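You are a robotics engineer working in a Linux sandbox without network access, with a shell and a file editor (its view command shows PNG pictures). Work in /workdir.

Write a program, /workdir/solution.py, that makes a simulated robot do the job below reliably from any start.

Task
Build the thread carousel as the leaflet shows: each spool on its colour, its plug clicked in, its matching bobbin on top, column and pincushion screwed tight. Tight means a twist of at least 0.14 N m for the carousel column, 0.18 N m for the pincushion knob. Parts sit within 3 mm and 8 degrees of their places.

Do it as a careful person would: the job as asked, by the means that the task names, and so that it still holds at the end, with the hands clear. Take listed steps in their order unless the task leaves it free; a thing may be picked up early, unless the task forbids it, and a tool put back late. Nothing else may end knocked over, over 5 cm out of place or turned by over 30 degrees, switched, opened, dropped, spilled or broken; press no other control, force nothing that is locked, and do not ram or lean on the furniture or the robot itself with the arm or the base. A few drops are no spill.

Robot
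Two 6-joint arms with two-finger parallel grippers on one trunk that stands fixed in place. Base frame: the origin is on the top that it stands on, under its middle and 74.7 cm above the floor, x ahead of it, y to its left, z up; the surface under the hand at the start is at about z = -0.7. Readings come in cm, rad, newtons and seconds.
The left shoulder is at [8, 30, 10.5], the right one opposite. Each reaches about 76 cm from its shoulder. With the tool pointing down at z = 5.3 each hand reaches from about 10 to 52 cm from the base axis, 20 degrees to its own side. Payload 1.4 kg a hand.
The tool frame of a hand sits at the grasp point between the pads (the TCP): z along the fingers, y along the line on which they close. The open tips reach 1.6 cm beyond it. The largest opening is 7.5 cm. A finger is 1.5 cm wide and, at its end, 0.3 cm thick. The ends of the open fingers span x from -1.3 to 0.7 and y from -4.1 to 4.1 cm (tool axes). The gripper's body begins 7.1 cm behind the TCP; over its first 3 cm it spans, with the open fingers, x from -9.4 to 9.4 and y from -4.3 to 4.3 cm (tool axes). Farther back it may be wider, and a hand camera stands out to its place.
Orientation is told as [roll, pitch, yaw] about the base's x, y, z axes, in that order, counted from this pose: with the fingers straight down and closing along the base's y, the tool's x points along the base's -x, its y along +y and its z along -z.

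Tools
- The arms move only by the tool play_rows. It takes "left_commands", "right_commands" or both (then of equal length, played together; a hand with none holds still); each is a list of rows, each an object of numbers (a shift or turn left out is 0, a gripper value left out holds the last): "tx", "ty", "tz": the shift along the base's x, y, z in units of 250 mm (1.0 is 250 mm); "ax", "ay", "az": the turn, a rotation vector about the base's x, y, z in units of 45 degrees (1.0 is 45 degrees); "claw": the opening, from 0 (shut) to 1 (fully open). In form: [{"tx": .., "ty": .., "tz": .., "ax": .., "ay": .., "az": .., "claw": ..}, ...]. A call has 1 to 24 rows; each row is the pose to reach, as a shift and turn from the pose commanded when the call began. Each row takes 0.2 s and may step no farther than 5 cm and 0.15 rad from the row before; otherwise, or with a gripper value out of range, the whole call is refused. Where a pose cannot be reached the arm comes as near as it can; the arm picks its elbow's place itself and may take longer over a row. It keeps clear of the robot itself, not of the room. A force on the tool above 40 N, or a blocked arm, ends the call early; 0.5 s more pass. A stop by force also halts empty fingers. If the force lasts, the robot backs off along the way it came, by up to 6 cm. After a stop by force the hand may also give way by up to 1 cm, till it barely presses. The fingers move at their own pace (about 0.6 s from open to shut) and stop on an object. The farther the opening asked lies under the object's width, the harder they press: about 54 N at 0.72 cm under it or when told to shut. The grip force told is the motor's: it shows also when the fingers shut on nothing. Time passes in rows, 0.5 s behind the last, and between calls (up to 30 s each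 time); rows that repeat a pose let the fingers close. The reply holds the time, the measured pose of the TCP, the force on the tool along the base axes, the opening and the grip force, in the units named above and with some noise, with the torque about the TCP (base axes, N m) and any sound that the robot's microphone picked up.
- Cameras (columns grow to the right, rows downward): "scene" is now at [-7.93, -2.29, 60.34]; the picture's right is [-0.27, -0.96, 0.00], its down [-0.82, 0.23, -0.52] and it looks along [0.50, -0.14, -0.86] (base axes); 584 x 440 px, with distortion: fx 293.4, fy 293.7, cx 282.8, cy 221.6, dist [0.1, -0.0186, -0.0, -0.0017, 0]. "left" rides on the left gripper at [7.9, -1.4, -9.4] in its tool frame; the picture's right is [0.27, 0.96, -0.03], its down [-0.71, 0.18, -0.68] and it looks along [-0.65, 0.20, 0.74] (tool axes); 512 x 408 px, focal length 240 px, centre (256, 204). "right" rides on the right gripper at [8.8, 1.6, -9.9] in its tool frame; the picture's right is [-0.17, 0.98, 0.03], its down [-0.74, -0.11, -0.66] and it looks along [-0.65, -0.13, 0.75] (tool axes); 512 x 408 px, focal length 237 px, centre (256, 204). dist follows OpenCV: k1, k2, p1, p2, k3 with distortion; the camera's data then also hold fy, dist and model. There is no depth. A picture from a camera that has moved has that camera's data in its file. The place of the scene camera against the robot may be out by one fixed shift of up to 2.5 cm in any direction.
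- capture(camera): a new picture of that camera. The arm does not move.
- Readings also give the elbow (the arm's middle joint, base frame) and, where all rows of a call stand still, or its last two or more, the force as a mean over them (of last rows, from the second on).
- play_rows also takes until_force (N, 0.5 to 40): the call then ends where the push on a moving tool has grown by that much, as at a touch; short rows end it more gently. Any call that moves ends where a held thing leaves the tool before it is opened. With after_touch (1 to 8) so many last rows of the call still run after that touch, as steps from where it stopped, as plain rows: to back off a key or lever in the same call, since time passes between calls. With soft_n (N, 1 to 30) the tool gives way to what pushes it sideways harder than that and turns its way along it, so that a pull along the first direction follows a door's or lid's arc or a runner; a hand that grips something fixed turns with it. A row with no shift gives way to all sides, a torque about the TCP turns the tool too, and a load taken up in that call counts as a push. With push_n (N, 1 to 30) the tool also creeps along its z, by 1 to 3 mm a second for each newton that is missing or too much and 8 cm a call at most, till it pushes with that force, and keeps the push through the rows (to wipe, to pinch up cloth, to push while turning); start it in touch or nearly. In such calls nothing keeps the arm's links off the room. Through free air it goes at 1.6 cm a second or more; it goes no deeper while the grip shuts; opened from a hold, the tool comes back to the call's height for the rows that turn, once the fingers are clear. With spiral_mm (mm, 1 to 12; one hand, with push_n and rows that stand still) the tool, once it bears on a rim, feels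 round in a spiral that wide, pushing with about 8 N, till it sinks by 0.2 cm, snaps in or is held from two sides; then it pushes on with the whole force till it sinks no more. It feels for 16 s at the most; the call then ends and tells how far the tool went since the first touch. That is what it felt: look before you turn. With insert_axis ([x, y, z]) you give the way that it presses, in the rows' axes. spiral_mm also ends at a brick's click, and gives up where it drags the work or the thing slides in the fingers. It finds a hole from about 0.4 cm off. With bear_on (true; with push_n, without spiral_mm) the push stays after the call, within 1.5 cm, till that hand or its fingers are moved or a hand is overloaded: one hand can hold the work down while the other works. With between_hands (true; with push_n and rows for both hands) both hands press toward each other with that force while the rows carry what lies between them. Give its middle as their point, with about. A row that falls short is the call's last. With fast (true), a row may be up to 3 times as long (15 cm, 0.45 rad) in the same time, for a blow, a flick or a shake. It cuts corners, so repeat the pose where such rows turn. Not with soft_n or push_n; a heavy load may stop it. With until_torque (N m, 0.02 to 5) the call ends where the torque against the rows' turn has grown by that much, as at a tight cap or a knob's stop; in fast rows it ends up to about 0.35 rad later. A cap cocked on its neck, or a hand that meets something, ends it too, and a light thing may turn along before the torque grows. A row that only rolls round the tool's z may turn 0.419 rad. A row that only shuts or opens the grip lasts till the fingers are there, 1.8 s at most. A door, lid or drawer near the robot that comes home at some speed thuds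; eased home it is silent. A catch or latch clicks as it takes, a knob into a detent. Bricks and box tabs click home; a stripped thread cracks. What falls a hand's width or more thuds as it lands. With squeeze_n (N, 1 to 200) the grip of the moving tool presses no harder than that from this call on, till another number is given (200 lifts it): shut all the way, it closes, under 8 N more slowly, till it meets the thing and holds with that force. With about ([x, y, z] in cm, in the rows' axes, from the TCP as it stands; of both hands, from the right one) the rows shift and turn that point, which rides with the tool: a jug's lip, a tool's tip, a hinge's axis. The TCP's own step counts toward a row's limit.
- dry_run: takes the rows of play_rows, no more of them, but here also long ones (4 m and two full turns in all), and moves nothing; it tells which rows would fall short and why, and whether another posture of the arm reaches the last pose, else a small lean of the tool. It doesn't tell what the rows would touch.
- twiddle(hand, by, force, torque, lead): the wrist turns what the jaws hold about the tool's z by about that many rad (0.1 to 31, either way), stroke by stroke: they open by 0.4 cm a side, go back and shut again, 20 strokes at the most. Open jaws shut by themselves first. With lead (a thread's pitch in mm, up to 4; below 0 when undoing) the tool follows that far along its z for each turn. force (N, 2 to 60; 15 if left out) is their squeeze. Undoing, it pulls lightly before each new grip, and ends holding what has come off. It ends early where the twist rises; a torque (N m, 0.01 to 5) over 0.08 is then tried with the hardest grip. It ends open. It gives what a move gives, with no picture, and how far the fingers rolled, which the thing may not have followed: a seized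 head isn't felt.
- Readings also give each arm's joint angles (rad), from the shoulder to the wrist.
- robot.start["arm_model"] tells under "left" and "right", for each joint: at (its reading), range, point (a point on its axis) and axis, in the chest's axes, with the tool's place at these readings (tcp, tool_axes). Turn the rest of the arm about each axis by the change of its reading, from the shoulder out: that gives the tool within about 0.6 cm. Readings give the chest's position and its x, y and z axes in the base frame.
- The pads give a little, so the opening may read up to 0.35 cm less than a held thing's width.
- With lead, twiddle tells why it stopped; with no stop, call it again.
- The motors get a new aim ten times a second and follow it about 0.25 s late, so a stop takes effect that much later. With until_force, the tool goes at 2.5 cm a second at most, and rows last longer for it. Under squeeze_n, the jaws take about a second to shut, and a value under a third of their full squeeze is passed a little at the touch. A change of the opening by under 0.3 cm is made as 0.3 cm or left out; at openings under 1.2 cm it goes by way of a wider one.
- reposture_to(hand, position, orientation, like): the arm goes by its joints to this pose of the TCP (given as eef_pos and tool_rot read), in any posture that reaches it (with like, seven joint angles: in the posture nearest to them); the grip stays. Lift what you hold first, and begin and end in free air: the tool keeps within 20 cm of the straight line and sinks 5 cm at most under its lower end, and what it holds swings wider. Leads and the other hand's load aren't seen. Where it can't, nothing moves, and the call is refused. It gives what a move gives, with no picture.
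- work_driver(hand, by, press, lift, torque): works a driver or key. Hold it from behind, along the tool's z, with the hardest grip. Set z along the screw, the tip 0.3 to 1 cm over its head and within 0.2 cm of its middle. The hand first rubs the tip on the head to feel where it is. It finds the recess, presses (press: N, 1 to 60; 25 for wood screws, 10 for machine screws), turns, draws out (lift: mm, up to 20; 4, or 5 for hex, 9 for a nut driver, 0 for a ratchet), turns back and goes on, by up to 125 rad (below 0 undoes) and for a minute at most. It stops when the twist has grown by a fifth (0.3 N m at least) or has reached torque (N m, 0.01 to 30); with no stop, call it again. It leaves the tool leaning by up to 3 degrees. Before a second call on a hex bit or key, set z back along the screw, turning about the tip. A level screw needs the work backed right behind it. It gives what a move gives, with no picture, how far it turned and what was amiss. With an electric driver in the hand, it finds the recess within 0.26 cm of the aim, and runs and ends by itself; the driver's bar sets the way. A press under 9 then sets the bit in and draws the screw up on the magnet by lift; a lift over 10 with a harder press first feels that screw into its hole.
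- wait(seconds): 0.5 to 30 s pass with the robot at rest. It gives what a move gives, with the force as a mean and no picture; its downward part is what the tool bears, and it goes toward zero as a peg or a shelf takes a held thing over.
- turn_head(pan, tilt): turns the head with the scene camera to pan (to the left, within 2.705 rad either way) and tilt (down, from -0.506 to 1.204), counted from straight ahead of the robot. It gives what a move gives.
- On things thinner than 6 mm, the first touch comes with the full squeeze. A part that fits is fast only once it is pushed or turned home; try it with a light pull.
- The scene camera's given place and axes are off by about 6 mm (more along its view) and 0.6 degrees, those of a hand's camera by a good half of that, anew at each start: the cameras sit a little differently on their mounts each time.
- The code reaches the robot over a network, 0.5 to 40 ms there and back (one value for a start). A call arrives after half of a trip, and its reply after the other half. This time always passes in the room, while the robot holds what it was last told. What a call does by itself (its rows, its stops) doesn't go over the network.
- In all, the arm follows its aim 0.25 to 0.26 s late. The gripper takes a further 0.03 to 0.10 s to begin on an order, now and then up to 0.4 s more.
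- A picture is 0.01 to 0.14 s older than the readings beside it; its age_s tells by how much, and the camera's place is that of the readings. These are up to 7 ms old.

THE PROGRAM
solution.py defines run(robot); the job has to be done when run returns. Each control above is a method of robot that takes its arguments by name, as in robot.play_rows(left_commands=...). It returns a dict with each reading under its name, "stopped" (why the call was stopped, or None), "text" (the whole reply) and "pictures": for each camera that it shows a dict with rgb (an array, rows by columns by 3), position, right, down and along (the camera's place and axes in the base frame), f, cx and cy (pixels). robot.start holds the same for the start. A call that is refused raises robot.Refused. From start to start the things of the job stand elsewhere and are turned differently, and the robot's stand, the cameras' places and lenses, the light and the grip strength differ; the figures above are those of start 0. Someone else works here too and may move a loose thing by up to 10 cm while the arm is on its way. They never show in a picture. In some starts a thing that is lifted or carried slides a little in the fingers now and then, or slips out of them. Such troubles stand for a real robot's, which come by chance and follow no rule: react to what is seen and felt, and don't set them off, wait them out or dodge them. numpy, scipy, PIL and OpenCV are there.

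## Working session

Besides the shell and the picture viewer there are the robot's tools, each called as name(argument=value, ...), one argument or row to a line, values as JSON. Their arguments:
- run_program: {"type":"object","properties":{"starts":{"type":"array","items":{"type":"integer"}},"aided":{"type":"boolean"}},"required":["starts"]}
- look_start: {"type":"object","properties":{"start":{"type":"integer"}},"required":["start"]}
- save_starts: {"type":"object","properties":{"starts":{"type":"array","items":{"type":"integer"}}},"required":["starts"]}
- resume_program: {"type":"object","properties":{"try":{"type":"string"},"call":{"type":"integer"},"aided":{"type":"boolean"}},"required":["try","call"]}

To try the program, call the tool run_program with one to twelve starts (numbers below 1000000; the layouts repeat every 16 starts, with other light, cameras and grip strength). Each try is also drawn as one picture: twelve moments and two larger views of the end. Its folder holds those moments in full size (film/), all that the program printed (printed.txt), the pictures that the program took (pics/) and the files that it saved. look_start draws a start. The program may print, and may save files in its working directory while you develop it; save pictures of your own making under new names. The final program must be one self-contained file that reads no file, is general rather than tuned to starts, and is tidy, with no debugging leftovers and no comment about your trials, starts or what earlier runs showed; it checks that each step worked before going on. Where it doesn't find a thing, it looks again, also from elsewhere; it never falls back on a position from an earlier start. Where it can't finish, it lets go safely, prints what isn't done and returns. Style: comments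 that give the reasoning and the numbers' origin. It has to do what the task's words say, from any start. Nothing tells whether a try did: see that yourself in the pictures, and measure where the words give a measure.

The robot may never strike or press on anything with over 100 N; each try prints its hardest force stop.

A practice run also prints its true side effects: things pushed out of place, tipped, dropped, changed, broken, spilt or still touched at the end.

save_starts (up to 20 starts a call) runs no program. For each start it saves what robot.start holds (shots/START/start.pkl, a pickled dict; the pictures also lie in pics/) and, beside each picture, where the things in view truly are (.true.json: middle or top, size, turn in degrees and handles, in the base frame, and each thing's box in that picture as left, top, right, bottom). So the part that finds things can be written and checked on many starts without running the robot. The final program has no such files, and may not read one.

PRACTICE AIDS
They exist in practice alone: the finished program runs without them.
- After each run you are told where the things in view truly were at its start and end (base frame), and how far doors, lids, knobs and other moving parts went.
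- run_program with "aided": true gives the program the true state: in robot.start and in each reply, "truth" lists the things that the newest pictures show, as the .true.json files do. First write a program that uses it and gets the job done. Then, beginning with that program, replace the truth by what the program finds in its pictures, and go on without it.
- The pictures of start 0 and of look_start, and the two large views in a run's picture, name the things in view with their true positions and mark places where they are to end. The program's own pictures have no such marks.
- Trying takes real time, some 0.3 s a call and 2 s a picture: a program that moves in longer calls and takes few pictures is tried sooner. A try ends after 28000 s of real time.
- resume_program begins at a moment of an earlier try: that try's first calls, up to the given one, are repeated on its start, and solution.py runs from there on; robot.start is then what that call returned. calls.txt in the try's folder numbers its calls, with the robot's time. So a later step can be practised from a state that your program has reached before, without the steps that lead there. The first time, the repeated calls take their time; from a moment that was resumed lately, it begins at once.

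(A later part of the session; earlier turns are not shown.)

run_program(
  starts=[100,102,94,95],
  aided=true,
)

```text
start 100: the program ran to its end; ended at 762 s after 512 calls; force stops 0; side effects: tc spool red is still touched; picture: runs/038_start100/film.png
truly, at the start (base frame, cm): carousel base middle [31.1, -4.9, 2.0], turned -109.0 degrees; red silk spool middle [14.9, 9.1, 2.0], turned -36.0 degrees; red silk bobbin middle [38.0, 33.3, 0.3], turned 157.0 degrees; yellow silk spool middle [29.7, 33.6, 2.0], turned 16.0 degrees; yellow silk bobbin middle [27.1, -16.6, 0.3], turned -14.0 degrees; green silk spool middle [15.4, -27.9, 2.0], turned -28.0 degrees; green silk bobbin middle [27.2, 8.3, 0.3], turned -10.0 degrees; blue silk spool middle [34.4, 13.5, 2.0], turned 153.0 degrees; blue silk bobbin middle [54.2, 25.2, 0.3], turned -83.0 degrees; quilting thimble middle [44.4, -35.2, 0.8], turned -168.0 degrees; brass dish middle [18.7, -15.6, 0.5], turned 18.0 degrees; bobbin plug middle [47.3, -28.6, 0.6], turned 24.0 degrees; bobbin plug middle [39.2, -19.6, 0.6], turned -158.0 degrees; bobbin plug middle [23.0, -28.8, 0.6], turned -52.0 degrees; bobbin plug middle [19.1, 2.2, 0.6], turned 172.0 degrees; carousel column middle [44.9, -6.4, 1.3], turned 131.0 degrees
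truly, at the end (base frame, cm): carousel base middle [31.1, -4.9, 2.0], turned -109.0 degrees; red silk spool middle [14.5, 9.6, 4.2], turned -14.0 degrees; yellow silk bobbin middle [27.1, -16.6, 0.3], turned -14.0 degrees; green silk spool middle [15.4, -27.9, 2.0], turned -28.0 degrees; blue silk spool middle [34.4, 13.5, 2.0], turned 153.0 degrees; blue silk bobbin middle [54.2, 25.2, 0.3], turned -83.0 degrees; quilting thimble middle [44.4, -35.2, 0.8], turned -168.0 degrees; brass dish middle [26.1, 3.5, 1.5], turned 18.0 degrees; bobbin plug middle [47.3, -28.6, 0.6], turned 24.0 degrees; bobbin plug middle [33.0, -21.9, 0.6], turned -22.0 degrees; bobbin plug middle [39.1, -42.1, 0.6], turned 74.0 degrees; bobbin plug middle [14.8, -2.1, 0.6], turned -75.0 degrees; carousel column middle [24.2, -41.9, 1.3], turned 24.0 degrees; pincushion knob middle [45.0, 21.0, 2.2], turned -9.0 degrees; plug block middle [32.3, -28.1, 0.8], turned -61.0 degrees; leaflet middle [60.9, -4.7, 13.0], turned -92.0 degrees
real 659 in calls 430 cpu 203 calls 512

start 102: the program ran to its end; ended at 904 s after 610 calls; force stops 0; side effects: tc spool red is still touched; picture: runs/038_start102/film.png
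truly, at the start (base frame, cm): carousel base middle [36.7, 15.2, 2.1], turned -107.0 degrees; red silk bobbin middle [26.1, 28.8, 0.5], turned 95.0 degrees; yellow silk spool middle [48.3, 8.1, 2.1], turned 29.0 degrees; yellow silk bobbin middle [45.7, 37.7, 0.5], turned 52.0 degrees; green silk bobbin middle [16.0, 20.4, 0.5], turned -160.0 degrees; blue silk spool middle [47.4, -2.8, 2.1], turned -119.0 degrees; blue silk bobbin middle [48.4, 27.2, 0.5], turned 103.0 degrees; quilting thimble middle [30.3, -3.2, 1.0], turned -21.0 degrees; brass dish middle [38.4, -32.3, 0.6], turned -21.0 degrees; bobbin plug middle [45.8, -14.4, 0.7], turned 129.0 degrees; bobbin plug middle [42.4, -21.5, 0.7], turned -122.0 degrees; bobbin plug middle [34.6, 1.5, 0.7], turned 176.0 degrees; bobbin plug middle [24.0, 1.5, 0.7], turned -154.0 degrees; carousel column middle [15.7, -4.9, 1.4], turned -54.0 degrees; pincushion knob middle [32.8, 44.8, 2.3], turned -146.0 degrees; plug block middle [36.7, -11.6, 0.9], turned -97.0 degrees
truly, at the end (base frame, cm): carousel base middle [36.7, 15.2, 2.1], turned -107.0 degrees; red silk spool middle [25.6, -8.3, 4.3], turned -8.0 degrees; red silk bobbin middle [26.1, 28.8, 0.5], turned 95.0 degrees; yellow silk spool middle [44.9, 27.1, 2.1], turned 121.0 degrees; green silk spool middle [19.5, 38.2, 2.1], turned -78.0 degrees; green silk bobbin middle [16.0, 20.4, 0.5], turned -160.0 degrees; blue silk spool middle [47.4, -2.8, 2.1], turned -119.0 degrees; blue silk bobbin middle [14.9, 6.0, 0.5], turned 58.0 degrees; quilting thimble middle [38.1, 11.3, 3.0], turned -21.0 degrees; brass dish middle [38.8, 5.8, 1.7], turned 40.0 degrees; bobbin plug middle [45.8, -14.4, 0.7], turned 129.0 degrees; bobbin plug middle [24.0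, -17.9, 0.7], turned 156.0 degrees; bobbin plug middle [24.0, 1.5, 0.7], turned -154.0 degrees; carousel column middle [35.6, 34.6, 1.4], turned 109.0 degrees; pincushion knob middle [14.9, -6.1, 2.3], turned 153.0 degrees; plug block middle [36.7, -11.6, 0.9], turned -97.0 degrees
real 726 in calls 502 cpu 188 calls 610

start 94: the program ran to its end; ended at 676 s after 496 calls; force stops 0; side effects: none; picture: runs/038_start94/film.png
truly, at the start (base frame, cm): carousel base middle [38.4, 1.5, 1.3], turned -115.0 degrees; red silk spool middle [25.7, 10.1, 1.4], turned -177.0 degrees; red silk bobbin middle [44.8, 28.3, -0.3], turned 132.0 degrees; yellow silk spool middle [41.2, 20.0, 1.4], turned 153.0 degrees; yellow silk bobbin middle [34.1, 13.2, -0.3], turned -3.0 degrees; green silk spool middle [57.4, 29.3, 1.4], turned 1.0 degrees; green silk bobbin middle [50.0, -4.0, -0.3], turned 94.0 degrees; blue silk spool middle [52.0, 8.6, 1.4], turned 12.0 degrees; blue silk bobbin middle [46.2, 11.9, -0.3], turned -83.0 degrees; quilting thimble middle [20.2, 5.2, 0.2], turned 18.0 degrees; brass dish middle [52.1, -32.8, -0.2], turned -26.0 degrees; bobbin plug middle [17.8, -20.1, 0.0], turned -73.0 degrees; bobbin plug middle [27.4, -16.9, 0.0], turned -61.0 degrees; bobbin plug middle [23.1, -30.4, 0.0], turned -126.0 degrees; bobbin plug middle [12.9, 2.6, 0.0], turned 100.0 degrees; carousel column middle [40.3, -31.2, 0.7], turned 109.0 degrees
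truly, at the end (base frame, cm): carousel base middle [38.4, 1.5, 1.3], turned -115.0 degrees; red silk spool middle [25.7, 10.1, 1.4], turned -177.0 degrees; red silk bobbin middle [44.9, 39.5, 0.1], turned 101.0 degrees; yellow silk spool middle [41.2, 20.0, 1.4], turned 153.0 degrees; yellow silk bobbin middle [34.0, 13.3, -0.3], turned -2.0 degrees; green silk spool middle [57.4, 29.3, 1.4], turned 1.0 degrees; green silk bobbin middle [50.0, -4.0, -0.3], turned 94.0 degrees; blue silk spool middle [52.0, 9.3, 1.4], turned 13.0 degrees; blue silk bobbin middle [46.2, 11.9, -0.3], turned -83.0 degrees; quilting thimble middle [35.9, 30.2, 0.2], turned 93.0 degrees; brass dish middle [23.7, -1.1, -0.2], turned -26.0 degrees; bobbin plug middle [29.8, -8.8, 0.0], turned 143.0 degrees; bobbin plug middle [27.4, -16.9, 0.0], turned -61.0 degrees; bobbin plug middle [23.1, -30.4, 0.0], turned -126.0 degrees; bobbin plug middle [12.9, 2.6, 0.0], turned 100.0 degrees; pincushion knob middle [53.1, 5.4, 1.6], turned -98.0 degrees
real 581 in calls 372 cpu 177 calls 496

start 95: the program ran to its end; ended at 736 s after 525 calls; force stops 0; side effects: tc cushion is still touched; picture: runs/038_start95/film.png
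truly, at the start (base frame, cm): carousel base middle [27.7, 15.6, 2.0], turned 153.0 degrees; red silk spool middle [8.9, -3.3, 2.0], turned 102.0 degrees; red silk bobbin middle [44.1, 9.4, 0.4], turned 173.0 degrees; yellow silk spool middle [42.3, 33.7, 2.0], turned -61.0 degrees; yellow silk bobbin middle [46.0, 24.0, 0.4], turned -139.0 degrees; green silk spool middle [41.0, 48.2, 2.0], turned -32.0 degrees; green silk bobbin middle [54.3, 13.4, 0.4], turned -169.0 degrees; blue silk spool middle [47.8, 16.2, 2.0], turned 81.0 degrees; blue silk bobbin middle [61.1, 34.6, 0.4], turned 110.0 degrees; quilting thimble middle [36.7, 3.1, 0.9], turned 143.0 degrees; brass dish middle [45.3, -14.1, 0.5], turned -146.0 degrees; bobbin plug middle [32.0, -3.0, 0.6], turned -15.0 degrees; bobbin plug middle [44.8, -34.7, 0.6], turned -159.0 degrees; bobbin plug middle [48.8, -29.9, 0.6], turned -115.0 degrees; bobbin plug middle [24.2, -4.3, 0.6], turned 116.0 degrees; carousel column middle [23.9, -28.5, 1.3], turned -27.0 degrees
truly, at the end (base frame, cm): carousel base middle [27.7, 15.6, 2.0], turned 153.0 degrees; red silk spool middle [8.9, -3.3, 2.0], turned 102.0 degrees; red silk bobbin middle [32.6, 17.9, 2.4], turned 173.0 degrees; yellow silk bobbin middle [46.0, 24.0, 0.4], turned -139.0 degrees; green silk spool middle [41.0, 48.2, 2.0], turned -32.0 degrees; green silk bobbin middle [54.3, 13.4, 0.4], turned -169.0 degrees; blue silk spool middle [47.8, 16.2, 2.0], turned 81.0 degrees; quilting thimble middle [38.8, 24.0, 0.9], turned -79.0 degrees; brass dish middle [18.4, 12.8, 1.6], turned -85.0 degrees; bobbin plug middle [32.0, -3.0, 0.6], turned -15.0 degrees; bobbin plug middle [44.8, -34.7, 0.6], turned -159.0 degrees; bobbin plug middle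 [48.8, -29.9, 0.6], turned -115.0 degrees; bobbin plug middle [24.2, -4.3, 0.6], turned 116.0 degrees; carousel column middle [12.5, 24.3, 1.3], turned -28.0 degrees; pincushion knob middle [36.6, -3.3, 5.0], turned -127.0 degrees; plug block middle [31.8, -18.5, 0.8], turned -78.0 degrees
real 573 in calls 409 cpu 130 calls 525
```

```bash
cd /workdir && cat > dev/drops <<'EOF'
#!/bin/bash
for d in /workdir/runs/$1_*; do echo; echo "== ${d##*/}"; grep -E "DROP|LIES|SEEK|PERCHED|SETBACK|STUCK|FETCHED|Error" $d/notes.txt | sed 's/  */ /g; s/\[ /[/g; s/ \]/]/g; s/\b0\././g; s/np.float64//g; s/array//g; s/ [0-9]*s\]//; s/^\[//; s/[()]//g; s/\(\.[0-9]\)[0-9]*/\1/g; s/SETBACK//' | cut -c1-62 | tr '\n' '|' | sed 's/[0-9]* DROP/\n/g'; done
EOF
chmod +x dev/drops; dev/drops 038
```

```text
== 038_start100

 column 7.1|74 LIES [38.8, -11.7, 3.2], 72, 8.5|77 SEEK column 1 [38.9 -11.6 1.5] [-.6 .7 -.0] [36.7 -9.1 1.5]|119 FETCHED column|
 column 6.2|125 LIES [18.6, 10.0, 1.6], 91, 21.2|128 SEEK column 1 [18.8 10.0 1.5] [.4 .8 -.0] [32.1 1.5 1.5]|143 FETCHED column|
 column 4.8|151 LIES [34.9, -16.1 , 2.8], 77, 10.1|154 SEEK column 1 [35.0 -16.3 1.5] [-.8 .5 -.0] [31.0 -8.8 1.5|195 FETCHED column|
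 column 4.4|199 LIES [27.2, -44.8, 1.6], 91, 38.8|202 SEEK column 1 [27.2 -44.8 1.5] [-.3 .9 -.0] [26.5 -43.0 1.|217 FETCHED column|
 dish 8.5|257 LIES [26.6, 1.7, 1.8], 29, 9.8|260 SEEK dish 1 [26.7 1.8 .7] [-. . -1.] [27.1 .5 .7]|287  neither hand can carry the dish|287 STUCK dish|
 red bobbin 5.8|312 LIES [28.5, -18.2, .6], 0, 12.4|315 SEEK red bobbin 1 [43.4 -17.3 1.0] [.1 .9 -.] [35.4 -11.1 |354 FETCHED red bobbin|
 plug 13.9|382 LIES [15.5, -4.3, .9], 96, 16.7|388 SEEK plug 1 [14.8 -17.3 .8] [-.2 -.9 -.1] [17.9 -8.8 .8]|425 FETCHED plug|
 red spool 5.7|457 LIES [37.8, -8.9, 3.7], 90, 6.2|472 PERCHED red spool .6 [37.9 -8.9 3.6 -.0 -1. .]|472 SEEK red spool 2 [37.9 -8.9 3.6] [-.0 -1. .] [37.3 -6.0 2.|512 FETCHED red spool|
== 038_start102

 column 3.5|67 LIES [17.9, -6.7, 1.6], 91, 29.0|70 SEEK column 1 [18.0 -6.7 1.5] [.5 -.8 -.0] [19.2 -8.5 1.5]|85 FETCHED column|
 column 4.6|93 LIES [36.6, 11.2, 3.6], 91, 3.3|108 PERCHED column .6 [36.7 11.2 3.5 .8 -.4 -.]|108 SEEK column 2 [36.7 11.2 3.5] [.8 -.4 -.] [37. 8.0 1.5]|151 FETCHED column|
 column 9.7|157 LIES [19.5, -11. , 1.6], 91, 30.9|160 SEEK column 1 [19.6 -11.1 1.5] [.8 .5 -.0] [21.8 -9.8 1.5]|176 FETCHED column|
 column 8.9|182 LIES [19.1, -11.2, 1.6], 91, 31.4|185 SEEK column 1 [19.2 -11.3 1.5] [.8 .5 -.0] [21.3 -9.9 1.5]|201 FETCHED column|
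 thimble 6.1|237 LIES [40.8, 5.9, 3.2], 0, 6.6|259 SEEK thimble 3 [51.4 23.9 1.] [. -. -1.] [37.8 22.6 1.]|284  the thimble is not where it was|302 PERCHED thimble .5 None|348 PERCHED thimble .8 [41.0 5.9 2.9 .0 . 1.]|348 SEEK thimble 10 [41.0 5.9 2.9] [.0 . 1.] [52.8 29.2 1.]|376  neither hand can carry the thimble|376 STUCK thimble|
 dish 9.7|421 LIES [41.3, 3.0, 1.9], 31, 9.6|424 SEEK dish 1 [41.5 3.1 .7] [-. -. 1.] [41.4 3.2 .7]|427  neither hand can carry the dish|427 STUCK dish|
 knob 6.0|449 LIES []|452 SEEK knob 1 [47.1 29.4 2.4] [. . 1.] [44.7 14.6 2.4]|467 FETCHED knob|
 red spool 7.1|501 LIES [44.1, 7.2, 9.3], 0, 6.8|516 PERCHED red spool .7 [51.0 .8 2.2 .0 -.0 -1.]|516 SEEK red spool 2 [51.0 .8 2.2] [.0 -.0 -1.] [44. 6.8 2.2]|595 SEEK red spool 1 [27.9 -10.4 1.6] [-.1 -.9 .] [28.9 -11.2 |610 FETCHED red spool|
== 038_start94

 column 7.8|72 LIES [43.1 , -21.3, 1.7], 91, 32.6|75 SEEK column 1 [43.2 -21.5 1.5] [-.4 .8 -.0] [42.3 -19.8 1.5|78  the column is not where it was|84 SEEK column 2 [45.1 -29.4 1.5] [-.2 .9 -.0] [43.2 -21.5 1.5|99 FETCHED column|
 column 5.5|103 LIES [45.0, -29.6, 1.7], 91, 41.2|106 SEEK column 1 [45.1 -29.7 1.5] [-.2 .9 -.0] [44.7 -27.5 1.|121 FETCHED column|
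 column 3.4|125 LIES [45.2, -29.6, 1.7], 91, 41.3|128 SEEK column 1 [45.4 -29.8 1.5] [-.2 .9 -.0] [44.9 -27.8 1.|144 FETCHED column|
 column 6.7|148 LIES [45.1, -29.7 , 1.7], 91, 41.3|151 SEEK column 1 [45.3 -29.9 1.5] [-.2 .9 -.0] [44.9 -27.8 1.|166 FETCHED column|
 plug 8.2|219 LIES [15.8, -.7, 1.0], 96, 22.9|225 SEEK plug 1 [15.9 -.8 .8] [-.8 -.4 -.1] [27.9 5.4 .9]|239 FETCHED plug|
 knob 7.5|270 LIES []|285 PERCHED knob .5 None|323 PERCHED knob .5 None|363  the knob is not to be found|363 STUCK knob|
 red bobbin 10.2|385 LIES [31.3, 21.1, 1.1], 90, 11.6|388 SEEK red bobbin 1 [31.6 21.1 1.0] [-.7 .7 -.] [32.2 20.0 .|425 FETCHED red bobbin|
 dish 15.2|456 LIES [21.5, 5.4, .8], 0, 15.1|465 SEEK dish 2 [21.7 5.3 .7] [. . 1.] [21.1 4.5 .7]|496  neither hand can carry the dish|496 STUCK dish|
== 038_start95
87  the column has been moved|105  the column slipped out of the fingers|106  the right arm stopped: stopped in row 1 right hand: the h|114 SEEK column 1 [26.2 -14.8 1.5] [-.9 -.1 -.0] [23.8 -14.2 1|
 column 4.4|162 LIES [19.0, 27.7, 3.5], 91, 5.4|181 PERCHED column .6 [19.2 27.7 3.5 -.9 .3 -.0]|181 SEEK column 2 [19.2 27.7 3.5] [-.9 .3 -.0] [16.4 26.2 1.5]|219 FETCHED column|
 column 5.3|226 LIES [24.3, 27.1, 3.3], 87, 5.3|241 PERCHED column .6 [24.5 27.1 3.2 -.8 -.4 .0]|241 SEEK column 2 [24.5 27.1 3.2] [-.8 -.4 .0] [24.4 22.4 1.5]|281 FETCHED column|
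 column 7.8|290 LIES [4.3, 27.6, 1.5], 91, 17.6|293 SEEK column 1 [4.5 27.7 1.5] [-.2 -.9 -.0] [12.0 19.5 1.5]|300  neither hand can carry the column|300 STUCK column|
 dish 8.6|347 LIES [12.8 , 17.8, 1.8], 31, 9.8|350 SEEK dish 1 [12.9 18.0 .7] [. -. 1.] [13.7 18.6 .7]|353  neither hand can carry the dish|353 STUCK dish|
 red bobbin 5.3|373 LIES [25.4, 26.1, 2.6], 0, 5.3|388 PERCHED red bobbin .8 [25.5 26.1 2.5 -.0 .0 -1.]|388 SEEK red bobbin 2 [25.5 26.1 2.5] [-.0 .0 -1.] [25.4 26.3 |391  neither hand can carry the red bobbin|391 STUCK red bobbin|
 thimble 14.5|411 LIES [26.1, 37.3, 1.1], 0, 15.3|417 SEEK thimble 1 [26.3 37.3 1.] [. . 1.] [32.9 31.9 1.]|454 FETCHED thimble|
 knob 10.3|486 LIES [34.1, 6.5, 2.4], 0, 20.7|501 PERCHED knob .5 None|507 SEEK knob 4 [34.3 6.5 2.4] [. -. 1.] [31.2 21.1 2.4]|525 FETCHED knob|
```

```bash
cd /workdir && wc src/*.py && cat dev/build.sh && cat src/60_bench.py
```

```text
   113    417   3291 src/00_head.py
   168   1114   8209 src/10_shapes.py
   274   1900  14406 src/20_view.py
   122    992   7495 src/30_kin.py
   419   2642  22139 src/40_arm.py
   175   1209   9655 src/50_rig.py
   320   2332  19184 src/60_bench.py
   182   1461  10555 src/70_plan.py
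   169    993   8161 src/80_hand.py
   351   1948  16297 src/90_build.py
  2293  15008 119392 total
#!/bin/bash
# build.sh final | [experiment.py] [checkpoint.pkl]
cd /workdir
if [ "$1" = final ]; then python3 dev/strip.py; else cat src/*.py dev/rec.py > solution.py
for f in "$@"; do case $f in *.pkl) python3 -c "import base64,sys;print('import base64\nCK=pickle.loads(base64.b64decode(%r))'%base64.b64encode(open('$f','rb').read()))" >> solution.py;; *) cat $f >> solution.py;; esac; done; fi
python3 -m py_compile solution.py && wc -l solution.py


# ---------------------------------------------------------------- finding the things

# Ranges of hue (degrees) and saturation against the grey mat, with room for the light's cast.
PAINTS = {'red': (-25, 17, 0.35, 9), 'yellow': (43, 70, 0.45, 9), 'green': (90, 165, 0.2, 9), 'blue': (-165, -105, 0.25, 9),
          'purple': (-85, -30, 0.25, 9), 'wood': (27, 50, 0.2, 0.62), 'brown': (8, 36, 0.18, 0.9)}
CREAM = np.array([2.33, 0.33, -1.67], np.float32)  # lightness plus twice the warmth: a plug has 6 % more red than blue
THREADS = ('red', 'yellow', 'green', 'blue')
# Each kind's shape, and the ways it can rest on the mat, the usual one first: degrees from upright, height of its middle.
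KINDS = {'base': (BASE, {0: 0}), 'block': (BLOCK, {90: 1.0}), 'column': (COLUMN, {91: 1.53, 0: 5.125}),
         'dish': (DISH, {0: 0.7, 180: 0.7}), 'knob': (KNOB, {0: 2.475, 62: 2.2, 90: 2.1}), 'spool': (SPOOL, {0: 2.25, 90: 1.65}),
         'bobbin': (BOBBIN, {0: 0.585, 90: 1.03}), 'plug': (PLUG, {96: 0.85}), 'thimble': (THIMBLE, {0: 1.0, 98: 0.85, 180: 1.0})}


def painted(colours, paint):
    low, high, least, most = PAINTS[paint]
    hue, saturation = np.angle(colours, True), np.abs(colours)
    return (hue > low) & (hue < high) & (saturation > least) & (saturation < most)


def ends_misfit(view, pose):
    """How far a plug's two ends in a picture are from the widths that its stem and its pin show there (cm, up to 0.3)."""
    steps = np.arange(-0.6, 0.61, 0.02)
    across, misfit = np.outer(steps, unit(np.cross(pose.axis, pose.p - view.pose.p))), 0
    for end, width in ((-1, 0.65), (1, 0.45)):
        cuts = view.project(pose(np.outer(end * np.linspace(0.9, 1.45, 7), EZ))[:, None] + across)
        edge = norm(np.gradient(sample(view.image, cuts, cv2.INTER_CUBIC).mean(0), axis=0)) ** 6 + 1e-12
        left, right = (np.average(steps[side], weights=edge[side]) for side in (steps < -0.14, steps > 0.14))
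        misfit += min(abs(right - left - width), 0.15)
    return misfit


class Thing:
    def __init__(self, kind, paint=None):
        self.kind, self.paint = kind, paint
        self.shape, self.tilts = KINDS[kind]
        self.drawn = self.shape  # what is matched to pictures: for the base, all that is fitted on it too
        self.pose, self.last = None, None  # where it rests; while it is held or lost, where it rested last
        self.seat = None  # its pose on the base, once it is fitted
        self.setbacks = 0

    def __str__(self):
        return f'{self.paint} {self.kind}' if self.kind in ('spool', 'bobbin') else self.kind

    def leave(self):
        self.pose, self.last = None, self.pose or self.last

    def as_usual(self, pose):
        return abs(pose.axis[2] - np.cos(next(iter(self.tilts)) * DEG)) < 0.05

    def resting(self, tilt, count):
        """The ways it can rest over the origin at a tilt, in so many directions if that shows."""
        R = turn(tilt * DEG * EY)
        poses = [Pose(self.tilts[tilt] * EZ, R)]
        if self.kind == 'block':  # it may also stand on its narrow side
            poses.append(Pose(BLOCK.half[1] * EZ, R @ turn(90 * DEG * EZ)))
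        yaws = np.linspace(0, 2 * np.pi, count if tilt or self.kind == 'base' else 1, endpoint=False)
        return [pose.turned(yaw * EZ, pose.p) for pose in poses for yaw in yaws]

    def likeness(self, view, pose):
        score = view.scores(self.drawn, pose)[0]
        if self.kind != 'plug':
            return score
        # A plug's edges are faint, but all along it is lighter and warmer than the mat on both sides.
        stations = np.linspace(-1.5, 1.5, 11)
        axis = pose(np.outer(stations, EZ))
        out = np.outer(PLUG.radius_at(stations) + 0.3, unit(np.cross(pose.axis, pose.p - view.pose.p)))
        middle, *sides = (np.log(sample(view.image, view.project(axis + k * out)) + 6) @ CREAM for k in (0, 1, -1))
        return 0.7 * score + 0.45 * np.mean(np.tanh((middle - np.max(sides, 0)) / 0.08) * view.shows(axis))

    def refit(self, views, pose, reaches=(3, 2, 1.5, 1.5)):
        """Slides and turns a resting pose onto the views' edges; gives its score over the views that show it."""
        views = [view for view in views if view.share(self.drawn, pose) > 0.6 * self.shape.least_seen]
        if not views:
            return 0, pose
        pose = fit(views, self.drawn, pose, [1, 1, 0, 0, 0, 0.3], reaches=reaches)
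        scores = np.array([self.likeness(view, pose) for view in views])
        # Near views count most. One that doesn't show the thing counts less, as something may be in its way.
        weights = [(view.share(self.drawn, pose) / view.grain(pose.p)) ** 2 + 1e-9 for view in views] * np.exp(2 * scores)
        odds = 1 if self.as_usual(pose) else 0.9 if self.setbacks else 0.8
        return odds * np.average(scores, weights=weights), pose

    def match(self, view, views, pixel, tilts=None):
        """The resting pose near a pixel's ray that fits best, with its score."""
        size = max(self.shape.height, 2 * self.shape.radius)
        results = []
        for tilt in tilts or self.tilts:
            poses = [pose.shifted(view.on_plane(pixel, pose.p[2]) * [1, 1, 0]) for pose in self.resting(tilt, 30)]
            grain = view.grain(poses[0].p)
            step = max(size / 22, 1.2 * grain)
            blur = min(int(0.7 * step / grain), 5)
            for _, pose in view.search(self.drawn, poses, lattice(0.45 * size, step), blur)[:3]:
                score, pose = self.refit([view], pose, (2 + 2 * blur, 2 + blur, 2))
                turns = {'base': (72, 144, 216, 288), 'plug': (180,), 'column': (180,)}.get(self.kind, ())
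                results += [(score, pose)] + [self.refit([view], pose.turned(a * DEG * EZ, pose.p)) for a in turns]
        results = [self.refit(views, pose) for _, pose in sorted(results, key=lambda result: -result[0])[:3]]
        return max(results, key=lambda result: result[0])


class Bench:
    """What lies where on the mat."""

    def __init__(self, rig):
        self.rig = rig
        self.things = [Thing('base', 'wood'), Thing('block', 'brown'), Thing('column', 'wood'), Thing('dish', 'yellow'),
                       Thing('knob', 'purple'), *(Thing(kind, paint) for kind in ('spool', 'bobbin') for paint in THREADS),
                       *(Thing('plug') for _ in THREADS), Thing('thimble')]
        self.base = self.things[0]

    def all(self, kind):
        return [thing for thing in self.things if thing.kind == kind]

    @property
    def fitted(self):
        return [thing for thing in self.things if thing.seat]

    def solids(self, but=()):
        return [solid for thing in self.things if thing.pose and thing not in but for solid in thing.shape.solids(thing.pose)]

    def room_at(self, point):
        return min((solid.distance(point) for solid in self.solids()), default=FAR)

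    def unknown(self, view):
        """The pixels that look at the mat, and that no known thing accounts for."""
        if view.open_mat is None:
            places = view.on_plane(np.indices(view.sight.shape[::-1]).T.astype(float), 1.5)
            view.open_mat = view.shows(places) & self.rig.on_mat(places) & (norm(places - view.pose.p) < 60)
            view.open_mat &= ~view.patch(self.rig.stand(self.rig.leaflet(CARD)), 4)  # it shows the same things
            view.colour = view.colours(view.open_mat if view.open_mat.any() else view.sight >= 0)
        mask = view.open_mat.copy()
        for solid in self.solids():
            mask &= ~view.patch(solid.corners(), int(0.2 / view.grain(solid.pose.p)) + 2)
        return mask

    def covered(self, spots, view):
        """Which spots of the mat a picture shows from near enough, with room round each for a small thing."""
        around = spots[:, None] + lattice(1.8, 1.8) + EZ
        shown = view.past(self.solids()).shows(around.reshape(-1, 3)).reshape(len(spots), -1)
        return shown.all(1) & (norm(spots - view.pose.p) < 42)

    def blobs(self, view, paint):
        """Patches of a paint that nothing accounts for: sharpness of the view there, area (cm2), view and pixel."""
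        mask = (self.unknown(view) & painted(view.colour, paint)).astype(np.uint8)
        mask = cv2.morphologyEx(cv2.morphologyEx(mask, cv2.MORPH_OPEN, np.ones((2, 2))), cv2.MORPH_CLOSE, np.ones((7, 7)))
        _, _, stats, middles = cv2.connectedComponentsWithStats(mask)
        grains = [view.grain(view.on_plane(middle, 1)) for middle in middles]
        return [(1 / grain, count * grain ** 2, view, middle)
                for grain, count, middle in zip(grains, stats[:, cv2.CC_STAT_AREA], middles)][1:]

    def spots(self, views):
        """Light or dark spots of about a centimetre that nothing accounts for, as view and pixel.

        Those come first that show in every picture of their place: a glint on the robot is elsewhere in the next one.
        """
        spots, maps, worth = [], [], []
        for view in views:
            gy, gx = np.gradient(cv2.GaussianBlur(np.log(view.image + 6) @ CREAM, (0, 0), 3))
            (gxy, gxx), gyy = np.gradient(gx), np.gradient(gy, axis=0)
            bend = np.abs(gxx + gyy) / 2 - np.hypot((gxx - gyy) / 2, gxy)  # the lesser curvature: lines have none
            near, unknown = cv2.dilate(bend, np.ones((13, 13))), self.unknown(view)
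            peaks = (bend == near) & (bend > 0.001) & unknown & (np.abs(view.colour) < 0.25)
            spots += [(view, pixel) for pixel in np.argwhere(peaks)[:, ::-1].astype(float)]
            worth += list(0.4 * np.log(np.minimum(bend[peaks], 0.006)))
            maps.append(np.where(unknown, np.log(np.clip(near / 0.001, 0.3, 6)), 0))
        if not spots:
            return []
        places = np.array([view.on_plane(pixel, 1) for view, pixel in spots])
        votes = np.array([sample(votes, view.project(places), cv2.INTER_NEAREST) for view, votes in zip(views, maps)])
        worth = worth + votes.sum(0) / ((votes != 0).sum(0) + 1)
        likely = self.rig.may_lie(places, 1)
        return [spots[k] for k in np.argsort(-worth) if likely[k]]

    def find(self, thing, views):
        """Looks for a painted thing in some pictures, among what no other thing accounts for."""
        face = 1.6 * thing.shape.radius * max(thing.shape.height, 1.6 * thing.shape.radius)
        blobs = [blob for view in views for blob in self.blobs(view, thing.paint) if blob[1] > 0.2 * face]
        best = (0.45, None)
        for _, _, view, pixel in sorted(blobs, key=lambda b: -b[0] * min(b[1] / face, 1.5 * face / b[1]))[:4]:
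            best = max(best, thing.match(view, views, pixel), key=lambda result: result[0])
            if best[0] > 0.7:
                break
        note('painted', thing, best[0])
        thing.pose = best[1]

    def find_pale(self, things, views):
        """Looks for white plugs or the steel thimble, which have no colour to go by."""
        def missing():
            return {thing.kind: thing for thing in things if not thing.pose}

        def accept(least):
            for score, pose, kind in sorted(found, key=lambda result: -result[0]):
                if score > least and kind in missing() and self.rig.may_lie(pose.p, 1) and self.room_at(pose.p) > 0.3:
                    note('pale', kind, score, len(tried))
                    missing()[kind].pose = pose

        tried, found = [], []
        for view, pixel in self.spots(views):
            place = view.on_plane(pixel, 1)
            if not missing() or len(tried) > 10 + 4 * len(views):
                break
            if self.room_at(place) > 0.8 and not any(norm(place - other) < 1.8 and by is view for other, by in tried):
                tried.append((place, view))
                found += [(*thing.match(view, views, pixel), kind) for kind, thing in missing().items()]
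                accept(0.65)
        accept(0.44)  # the edge of a shadow scores up to about this much

    def find_perched(self, thing, views, spot, reach):
        """Looks round a spot for a thing that rests on something else, at any slant. The first picture gives the line
        that it is on, the others its height."""
        shape, first = thing.shape, views[0].past(self.solids([self.base]))
        first.sight[first.sight < FAR] = 0
        step = max(shape.height / 22, shape.radius / 11, 0.15)
        blur = int(0.7 * step / first.grain(spot))
        poses = [Pose((*spot[:2], 3), turn(yaw * EZ) @ turn(tilt * EY)) for tilt in np.linspace(0, np.pi, 11)
                 for yaw in np.linspace(0, 2 * np.pi, int(30 * np.sin(tilt)) + 1, endpoint=False)]
        best = (0.5, None)
        for _, pose in first.search(shape, poses, lattice(reach, step), blur)[:16]:
            ray = pose.p - first.pose.p
            shifts = np.outer(np.arange(-2.5, 5, step / 2), ray / ray[2])
            pose = pose.shifted(shifts[sum(view.scores(shape, pose, shifts, blur) for view in views).argmax()])
            pose = fit(views, shape, pose, [1, 1, 1, 0.3, 0.3, 0.3], reaches=(8, 6, 4, 3, 2, 1.5, 1.5))
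            score = np.mean([view.scores(shape, pose)[0] for view in views])
            note('perch', score, pose.p, pose.axis, self.room_at(pose.p))
            if score > best[0] and self.room_at(pose.p) > 0.3 and pose.p[2] > 0.3:
                best = (score, pose)
        note('PERCHED', thing, best[0], best[1] and np.r_[best[1].p, best[1].axis])
        thing.pose = best[1]

    def find_all(self, views, things):
        for thing in things:
            if thing.paint:
                self.find(thing, views)
        for thing in self.fitted:
            thing.pose = self.base.pose and self.base.pose @ thing.seat
        if not all(thing.paint for thing in things):
            self.find_pale([thing for thing in things if not thing.paint], views)

    def follow(self, thing, view, afresh=False):
        """Corrects a loose thing's pose from a close picture; afresh, it may also lie quite differently."""
        view = view.past(self.solids([thing]))
        if not view.anchored:  # then the hand's place is the less certain one
            guess = view.search(thing.shape, [thing.pose], lattice(1.8, 0.08, *view.pose.R.T[:2]), blur=1)[0][1]
            seen = fit([view], thing.shape, guess, [0.5, 0.5, 0.5, 0, 0, 0], reaches=(5, 3, 2, 1.5, 1.5))
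            note('unanchored', view.scores(thing.shape, seen)[0], seen.p - thing.pose.p)
            if view.scores(thing.shape, seen)[0] > 0.45:
                view.pose = view.pose.shifted(thing.pose.p - seen.p)
                view.arm.is_at(view.pose @ view.arm.camera.inv)
        guesses = [thing.pose, view.search(thing.shape, [thing.pose], lattice(1.0, 0.07))[0][1]]
        score, pose = max((thing.refit([view], pose) for pose in guesses), key=lambda result: result[0])
        if afresh:
            score, pose = max((score, pose), thing.match(view, [view], view.project(thing.pose.p)), key=lambda result: result[0])
        score = max(score, view.scores(thing.shape, pose)[0])  # in the hand's shadow, edges tell more than lightness
        note('follow', thing, score, pose.p - thing.pose.p, pose.angle_to(thing.pose) / DEG, view.anchored)
        if score < (0.36 if thing.paint or afresh else 0.26):  # the bare mat scores up to 0.2
            thing.leave()
            raise Setback(f'the {thing} is not where it was')
        thing.pose = pose

    def review(self, view):
        """Looks anew for the loose things that a picture should show in their places and doesn't. Gives those that moved."""
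        moved = []
        for thing in self.things[1:] if view.anchored else ():
            if thing.pose and not thing.seat and norm(thing.pose.p - view.pose.p) < 36 and view.share(thing.shape, thing.pose) > 0.9:
                clear = view.past_load().past(self.solids([thing])).share(thing.shape, thing.pose) > 0.9
                if clear and view.scores(thing.shape, thing.pose, lattice(0.6, 0.1)).max() < 0.2:
                    thing.leave()
                    self.find_all([view], [thing])
                    note('REVIEW', thing, thing.pose and thing.pose.p - thing.last.p)
                    moved += [thing] if thing.pose else []
                    thing.pose = thing.pose or thing.last  # it is sought when its turn comes
        return moved

    def seat(self, thing, seat):
        """Notes a thing's pose on the base, or with None that it isn't on it."""
        thing.seat, thing.pose = seat, seat and self.base.pose @ seat
        self.base.drawn = Assembly([(BASE, Pose())] + [(other.shape, other.seat) for other in self.fitted])

    def follow_carousel(self, view):
        """Corrects the carousel's pose, and the hand's against it, from a close picture."""
        base = self.base
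        if view.share(base.drawn, base.pose) < base.drawn.least_seen:
            return
        guess = view.search(base.drawn, [base.pose], lattice(0.8, 0.08))[0][1]
        loose = [1, 1, 0.04, 0.003, 0.003, 0.1] if view.anchored else [1, 1, 0.3, 0.01, 0.01, 0.1]
        seen = fit([view.past_load()], base.drawn, guess, loose, reaches=(5, 3, 2, 1.5, 1.5))
        score = view.past_load().scores(base.drawn, seen)[0]
        note('carousel', score, seen.p - base.pose.p, turn_of(seen.R @ base.pose.R.T) / DEG, view.anchored)
        if score < 0.4:
            for thing in [base] + self.fitted:
                thing.leave()
            raise Setback('the carousel is not where it was')
        if view.anchored:
            base.pose = Pose(seen.p * [1, 1, 0], swing(seen.axis, EZ) @ seen.R)
        view.pose = base.pose @ seen.inv @ view.pose
        view.arm.is_at(view.pose @ view.arm.camera.inv)
        for thing in self.fitted:
            thing.pose = base.pose @ thing.seat

    def sighted(self, thing, seat, view, play, rise):
        """Where a fitted thing is in a picture, within some play and rise of a seat: score (None if hidden) and pose."""
        own = [(thing.shape, seat)]
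        shape = Assembly([(other.shape, other.seat) for other in self.fitted if other is not thing] + own, own)
        view = view.past_load()
        if view.shows(view.trace(shape, self.base.pose)[0]).sum() < 0.3 * len(view.trace(thing.shape, self.base.pose @ seat)[0]):
            return None, self.base.pose @ seat
        guess = view.search(shape, [self.base.pose], np.outer(np.arange(0, rise + 0.01, 0.05), EZ))[0][1]
        pose = fit([view], shape, guess, [play, play, min(rise, 0.1), 0, 0, 0])
        note('sighted', thing, view.scores(shape, pose)[0], pose.p - self.base.pose.p)
        return view.scores(shape, pose)[0], pose @ seat

    def disc_paints(self, views):
        """The colours of the four discs round the spools' pins."""
        votes = np.zeros((4, 4))
        for view, (k, post) in itertools.product(views, enumerate(POSTS[1:])):
            self.unknown(view)
            points = self.base.pose(ring(post, 1.4, 0.3)[0])
            u, v = np.round(view.project(points[view.shows(points)])).astype(int).T
            votes[k] += [np.abs(view.colour[v, u]) @ painted(view.colour[v, u], paint) for paint in THREADS]
        return [THREADS[k] for k in max(itertools.permutations(range(4)), key=lambda order: votes[range(4), order].sum())]
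```

```bash
cd /workdir && cat src/80_hand.py
```

```text
# ---------------------------------------------------------------- seeking, taking and putting down

def look_over(rig, spot, distance, avoid=None, slant=0.0):
    """A picture of a spot from above, by the nearer hand that can take one."""
    for arm, more in itertools.product(sorted(rig.arms, key=lambda arm: norm(arm.foot - spot)), (0, 6, 13)):
        arm.other.park()
        view = arm.look_at(spot, distance + more, avoid, slant)
        if view:
            return view
    raise NoWay('neither camera can look there')


def look_about(rig, spot, distance):
    """Three pictures of a spot: from above and from two sides."""
    views = [look_over(rig, spot, distance)]
    for _ in range(2):
        views.append(look_over(rig, spot, distance, unit(spot - views[-1].pose.p), slant=0.5))
    return views


def look_closely(rig, thing):
    """Sees from close above how a thing lies. A plug's ends differ by 2 mm only, so it is looked at until they are told apart."""
    view, lead = look_over(rig, thing.pose.p, 19), 0
    rig.bench.follow(thing, view, afresh=True)
    for looks_left in (3, 2, 1, 0) if thing.kind == 'plug' else ():
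        ways = [thing.refit([view], thing.pose.turned(angle * EZ, thing.pose.p)) for angle in (0, np.pi)]
        lead += np.subtract(*(score - ends_misfit(view, pose) for score, pose in ways))
        note('ends' if lead > .25 else 'ENDS', lead)
        thing.pose, lead = ways[int(lead < 0)][1], abs(lead)
        if lead > 0.25 or not looks_left:  # one clear picture gives 0.4
            break
        view = look_over(rig, thing.pose.p, 18, unit(thing.pose.p - view.pose.p))


def seek(rig, thing, views=()):
    """Looks for a missing thing, each time where it is likeliest: near its last place, and where no picture shows the mat."""
    bench, spots, views = rig.bench, rig.mat_spots(), list(views)
    odds = 0.002 + 1 / (1 + (norm(spots - thing.last.p) / 11) ** 5) if thing.last else np.ones(len(spots))
    near = np.exp(-(norm(spots[:, None] - spots) / 8) ** 2)
    for view in views:
        odds[bench.covered(spots, view)] *= 0.15
    for k in range(20):
        best = (near @ odds).argmax()
        odds *= 1 - 0.5 * near[best]  # also if the spot can't be seen
        rays = sorted((spots[best] - view.pose.p for view in views), key=norm)
        with contextlib.suppress(Setback):
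            views.append(look_over(rig, spots[best], 36 if thing is bench.base else 29, unit(rays[0]) if rays else None))
            odds[bench.covered(spots, views[-1])] *= 0.15
            bench.review(views[-1])
            bench.find_all(views[-1:], [thing])
            if thing.pose and not thing.paint:  # the edge of a shadow can pass for a pale thing, but not from near by
                guess, thing.pose = thing.pose, None
                close, thing.pose = look_over(rig, guess.p, 19), guess
                bench.follow(thing, close, afresh=True)
            if k in (1, 9) and thing.last and not thing.pose and thing is not bench.base:
                spot = thing.last.p if k == 1 else bench.base.pose.p
                bench.find_perched(thing, look_about(rig, spot, 27), spot, 12)
        if thing.pose:
            note('SEEK', thing, k + 1, thing.pose.p, thing.pose.axis, thing.last and thing.last.p)
            return views
    if thing is not bench.base:
        thing.last = None  # the next search favours no place
    raise Setback(f'the {thing} is not to be found')


def hover(arm, pose, heights, gap=None):
    """Travels to above a pose, at the first of the heights that is in reach and free. The other arm makes way first."""
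    postures = arm.postures([pose.shifted(height * EZ) for height in heights])
    able = arm.margin(postures) > 0.03
    if not able.any():
        raise NoWay(f'the {arm.side} arm does not reach there')
    posture = postures[able][np.minimum(arm.clearance(postures[able], arm.rig.obstacles(), gap), 0.8).argmax()]
    arm.rig.attempt = (arm, posture)
    arm.other.park()
    arm.travel(posture, gap)


def look_round(arm):
    """A picture before the hand goes down, to see that the things round it still stand where the plan has them."""
    view = arm.look()
    for thing in arm.rig.bench.review(view):
        raise Setback(f'the {thing} has been moved')
    return view


def pick(grasp):
    arm, thing, bench = grasp.arm, grasp.thing, grasp.arm.rig.bench
    hover(arm, grasp.hand(thing.pose), (6, 4, 3), grasp.grip.gap)
    for lift in (2.2, 0):
        bench.follow(thing, look_round(arm) if lift else arm.look())
        if not arm.can_do(arm.line(grasp.hand(thing.pose), 0.8)):
            raise NoWay(f'the {arm.side} arm is in its own way at the {thing}')
        arm.settle(grasp.hand(thing.pose).shifted(lift * EZ))
    note('at grasp', (arm.pose.inv @ thing.pose).p - grasp.grip.p)
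    arm.fingers(0, 200)
    note('gap', arm.gap, arm.value('gripper_force'))
    thing.leave()
    if arm.gap < 0.3 * PINCH[thing.kind][2]:
        arm.fingers(grasp.grip.gap)
        raise Setback(f'the fingers missed the {thing}')
    # The pads centre it and square it; along them it stays as it was.
    grip = arm.pose.inv @ thing.last
    axis = unit(grip.axis * [1, 0, 1] + grasp.grip.axis * EY)
    arm.held, arm.planned = thing, grasp.grip
    arm.grip = Pose((grip.p[0], grasp.grip.p[1], grip.p[2]), swing(grasp.grip.axis, axis) @ grasp.grip.R)
    arm.glide(arm.pose.shifted(3 * EZ))


def see_grip(arm, view):
    """Measures how the thing lies in the fingers. One picture can't tell how far off it is, so that is kept."""
    hand, shape, view = view.pose @ arm.camera.inv, arm.held.shape, view.past(arm.rig.bench.solids())
    was, axes = hand @ arm.grip, hand.R @ swing(EZ, unit((arm.grip.p - arm.camera.p) * [1, 0, 1]))
    if view.share(shape, was) < 0.3:
        return
    slid = view.search(shape, [was.turned(angle * DEG * axes[:, 1], hand(0.9 * EZ)) for angle in range(-24, 25, 6)],
                       np.outer(np.arange(-1.2, 1.21, 0.06), axes[:, 0]))[0][1]
    kept, slid = (fit([view], shape, pose, [0.08, 0.05, 0, 0.05, 0.1, 0.05], axes=axes, reaches=(4, 3, 2, 1.5, 1.5))
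                  for pose in (was, slid))
    pose = slid if view.scores(shape, slid)[0] > max(view.scores(shape, kept)[0] + 0.12, 0.5) else kept
    note('SLID' if pose is slid or norm(pose.p - was.p) > .12 else 'grip', arm.held, view.scores(shape, kept)[0], view.scores(shape, slid)[0], (pose.p - was.p) @ hand.R, turn_of(swing(was.axis, pose.axis)) @ hand.R / DEG, arm.gap)
    arm.grip = hand.inv @ Pose(pose.p, swing(was.axis, pose.axis) @ was.R)


def let_go(arm):
    arm.held = None
    arm.fingers(arm.planned.gap)
    arm.glide(arm.pose.shifted(3 * EZ), 0.8)


def put_down(grasp, pose):
    arm, thing = grasp.arm, grasp.thing
    hand = grasp.hand(pose)
    hover(arm, hand, (3,))
    see_grip(arm, look_round(arm))
    hand = grounded(thing, hand @ arm.grip) @ arm.grip.inv
    arm.settle(hand.shifted(0.3 * EZ))
    arm.sink(hand.shifted(-0.2 * EZ))
    thing.pose, tipped = pose, abs(pose.axis[2] - thing.last.axis[2]) > 0.1
    let_go(arm)
    if tipped:
        thing.leave()


def set_aside(arm):
    """Puts what a hand holds back on the mat, lying as it lay."""
    thing, solids = arm.held, arm.rig.obstacles()
    ways = [(grasp, pose) for pose in stopovers(arm.rig, thing, thing.last, [arm], solids)
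            for grasp in grasps(arm, thing, pose, [arm.planned], 3, solids).values()]
    if not ways:
        raise NoWay(f'there is no place to put the {thing} down')
    put_down(*min(ways, key=lambda way: way[0].cost))


def recover(rig):
    """After a setback: draws the hands up out of the work and empties them."""
    for arm in rig.arms:
        if arm.held and arm.held.seat:  # it stays on its post: a plug would pull its spool off
            arm.held = None
        if not arm.held and arm.value('gripper_force') > 3:
            arm.fingers(arm.gap + 1.6)
        if arm.clearance(arm.posture[None], rig.obstacles(), load=arm.load())[0] < 2:
            arm.draw_up(3.5)
    if not rig.bench.base.pose:
        seek(rig, rig.bench.base)
    for arm in rig.arms:
        if arm.held:
            set_aside(arm)
```

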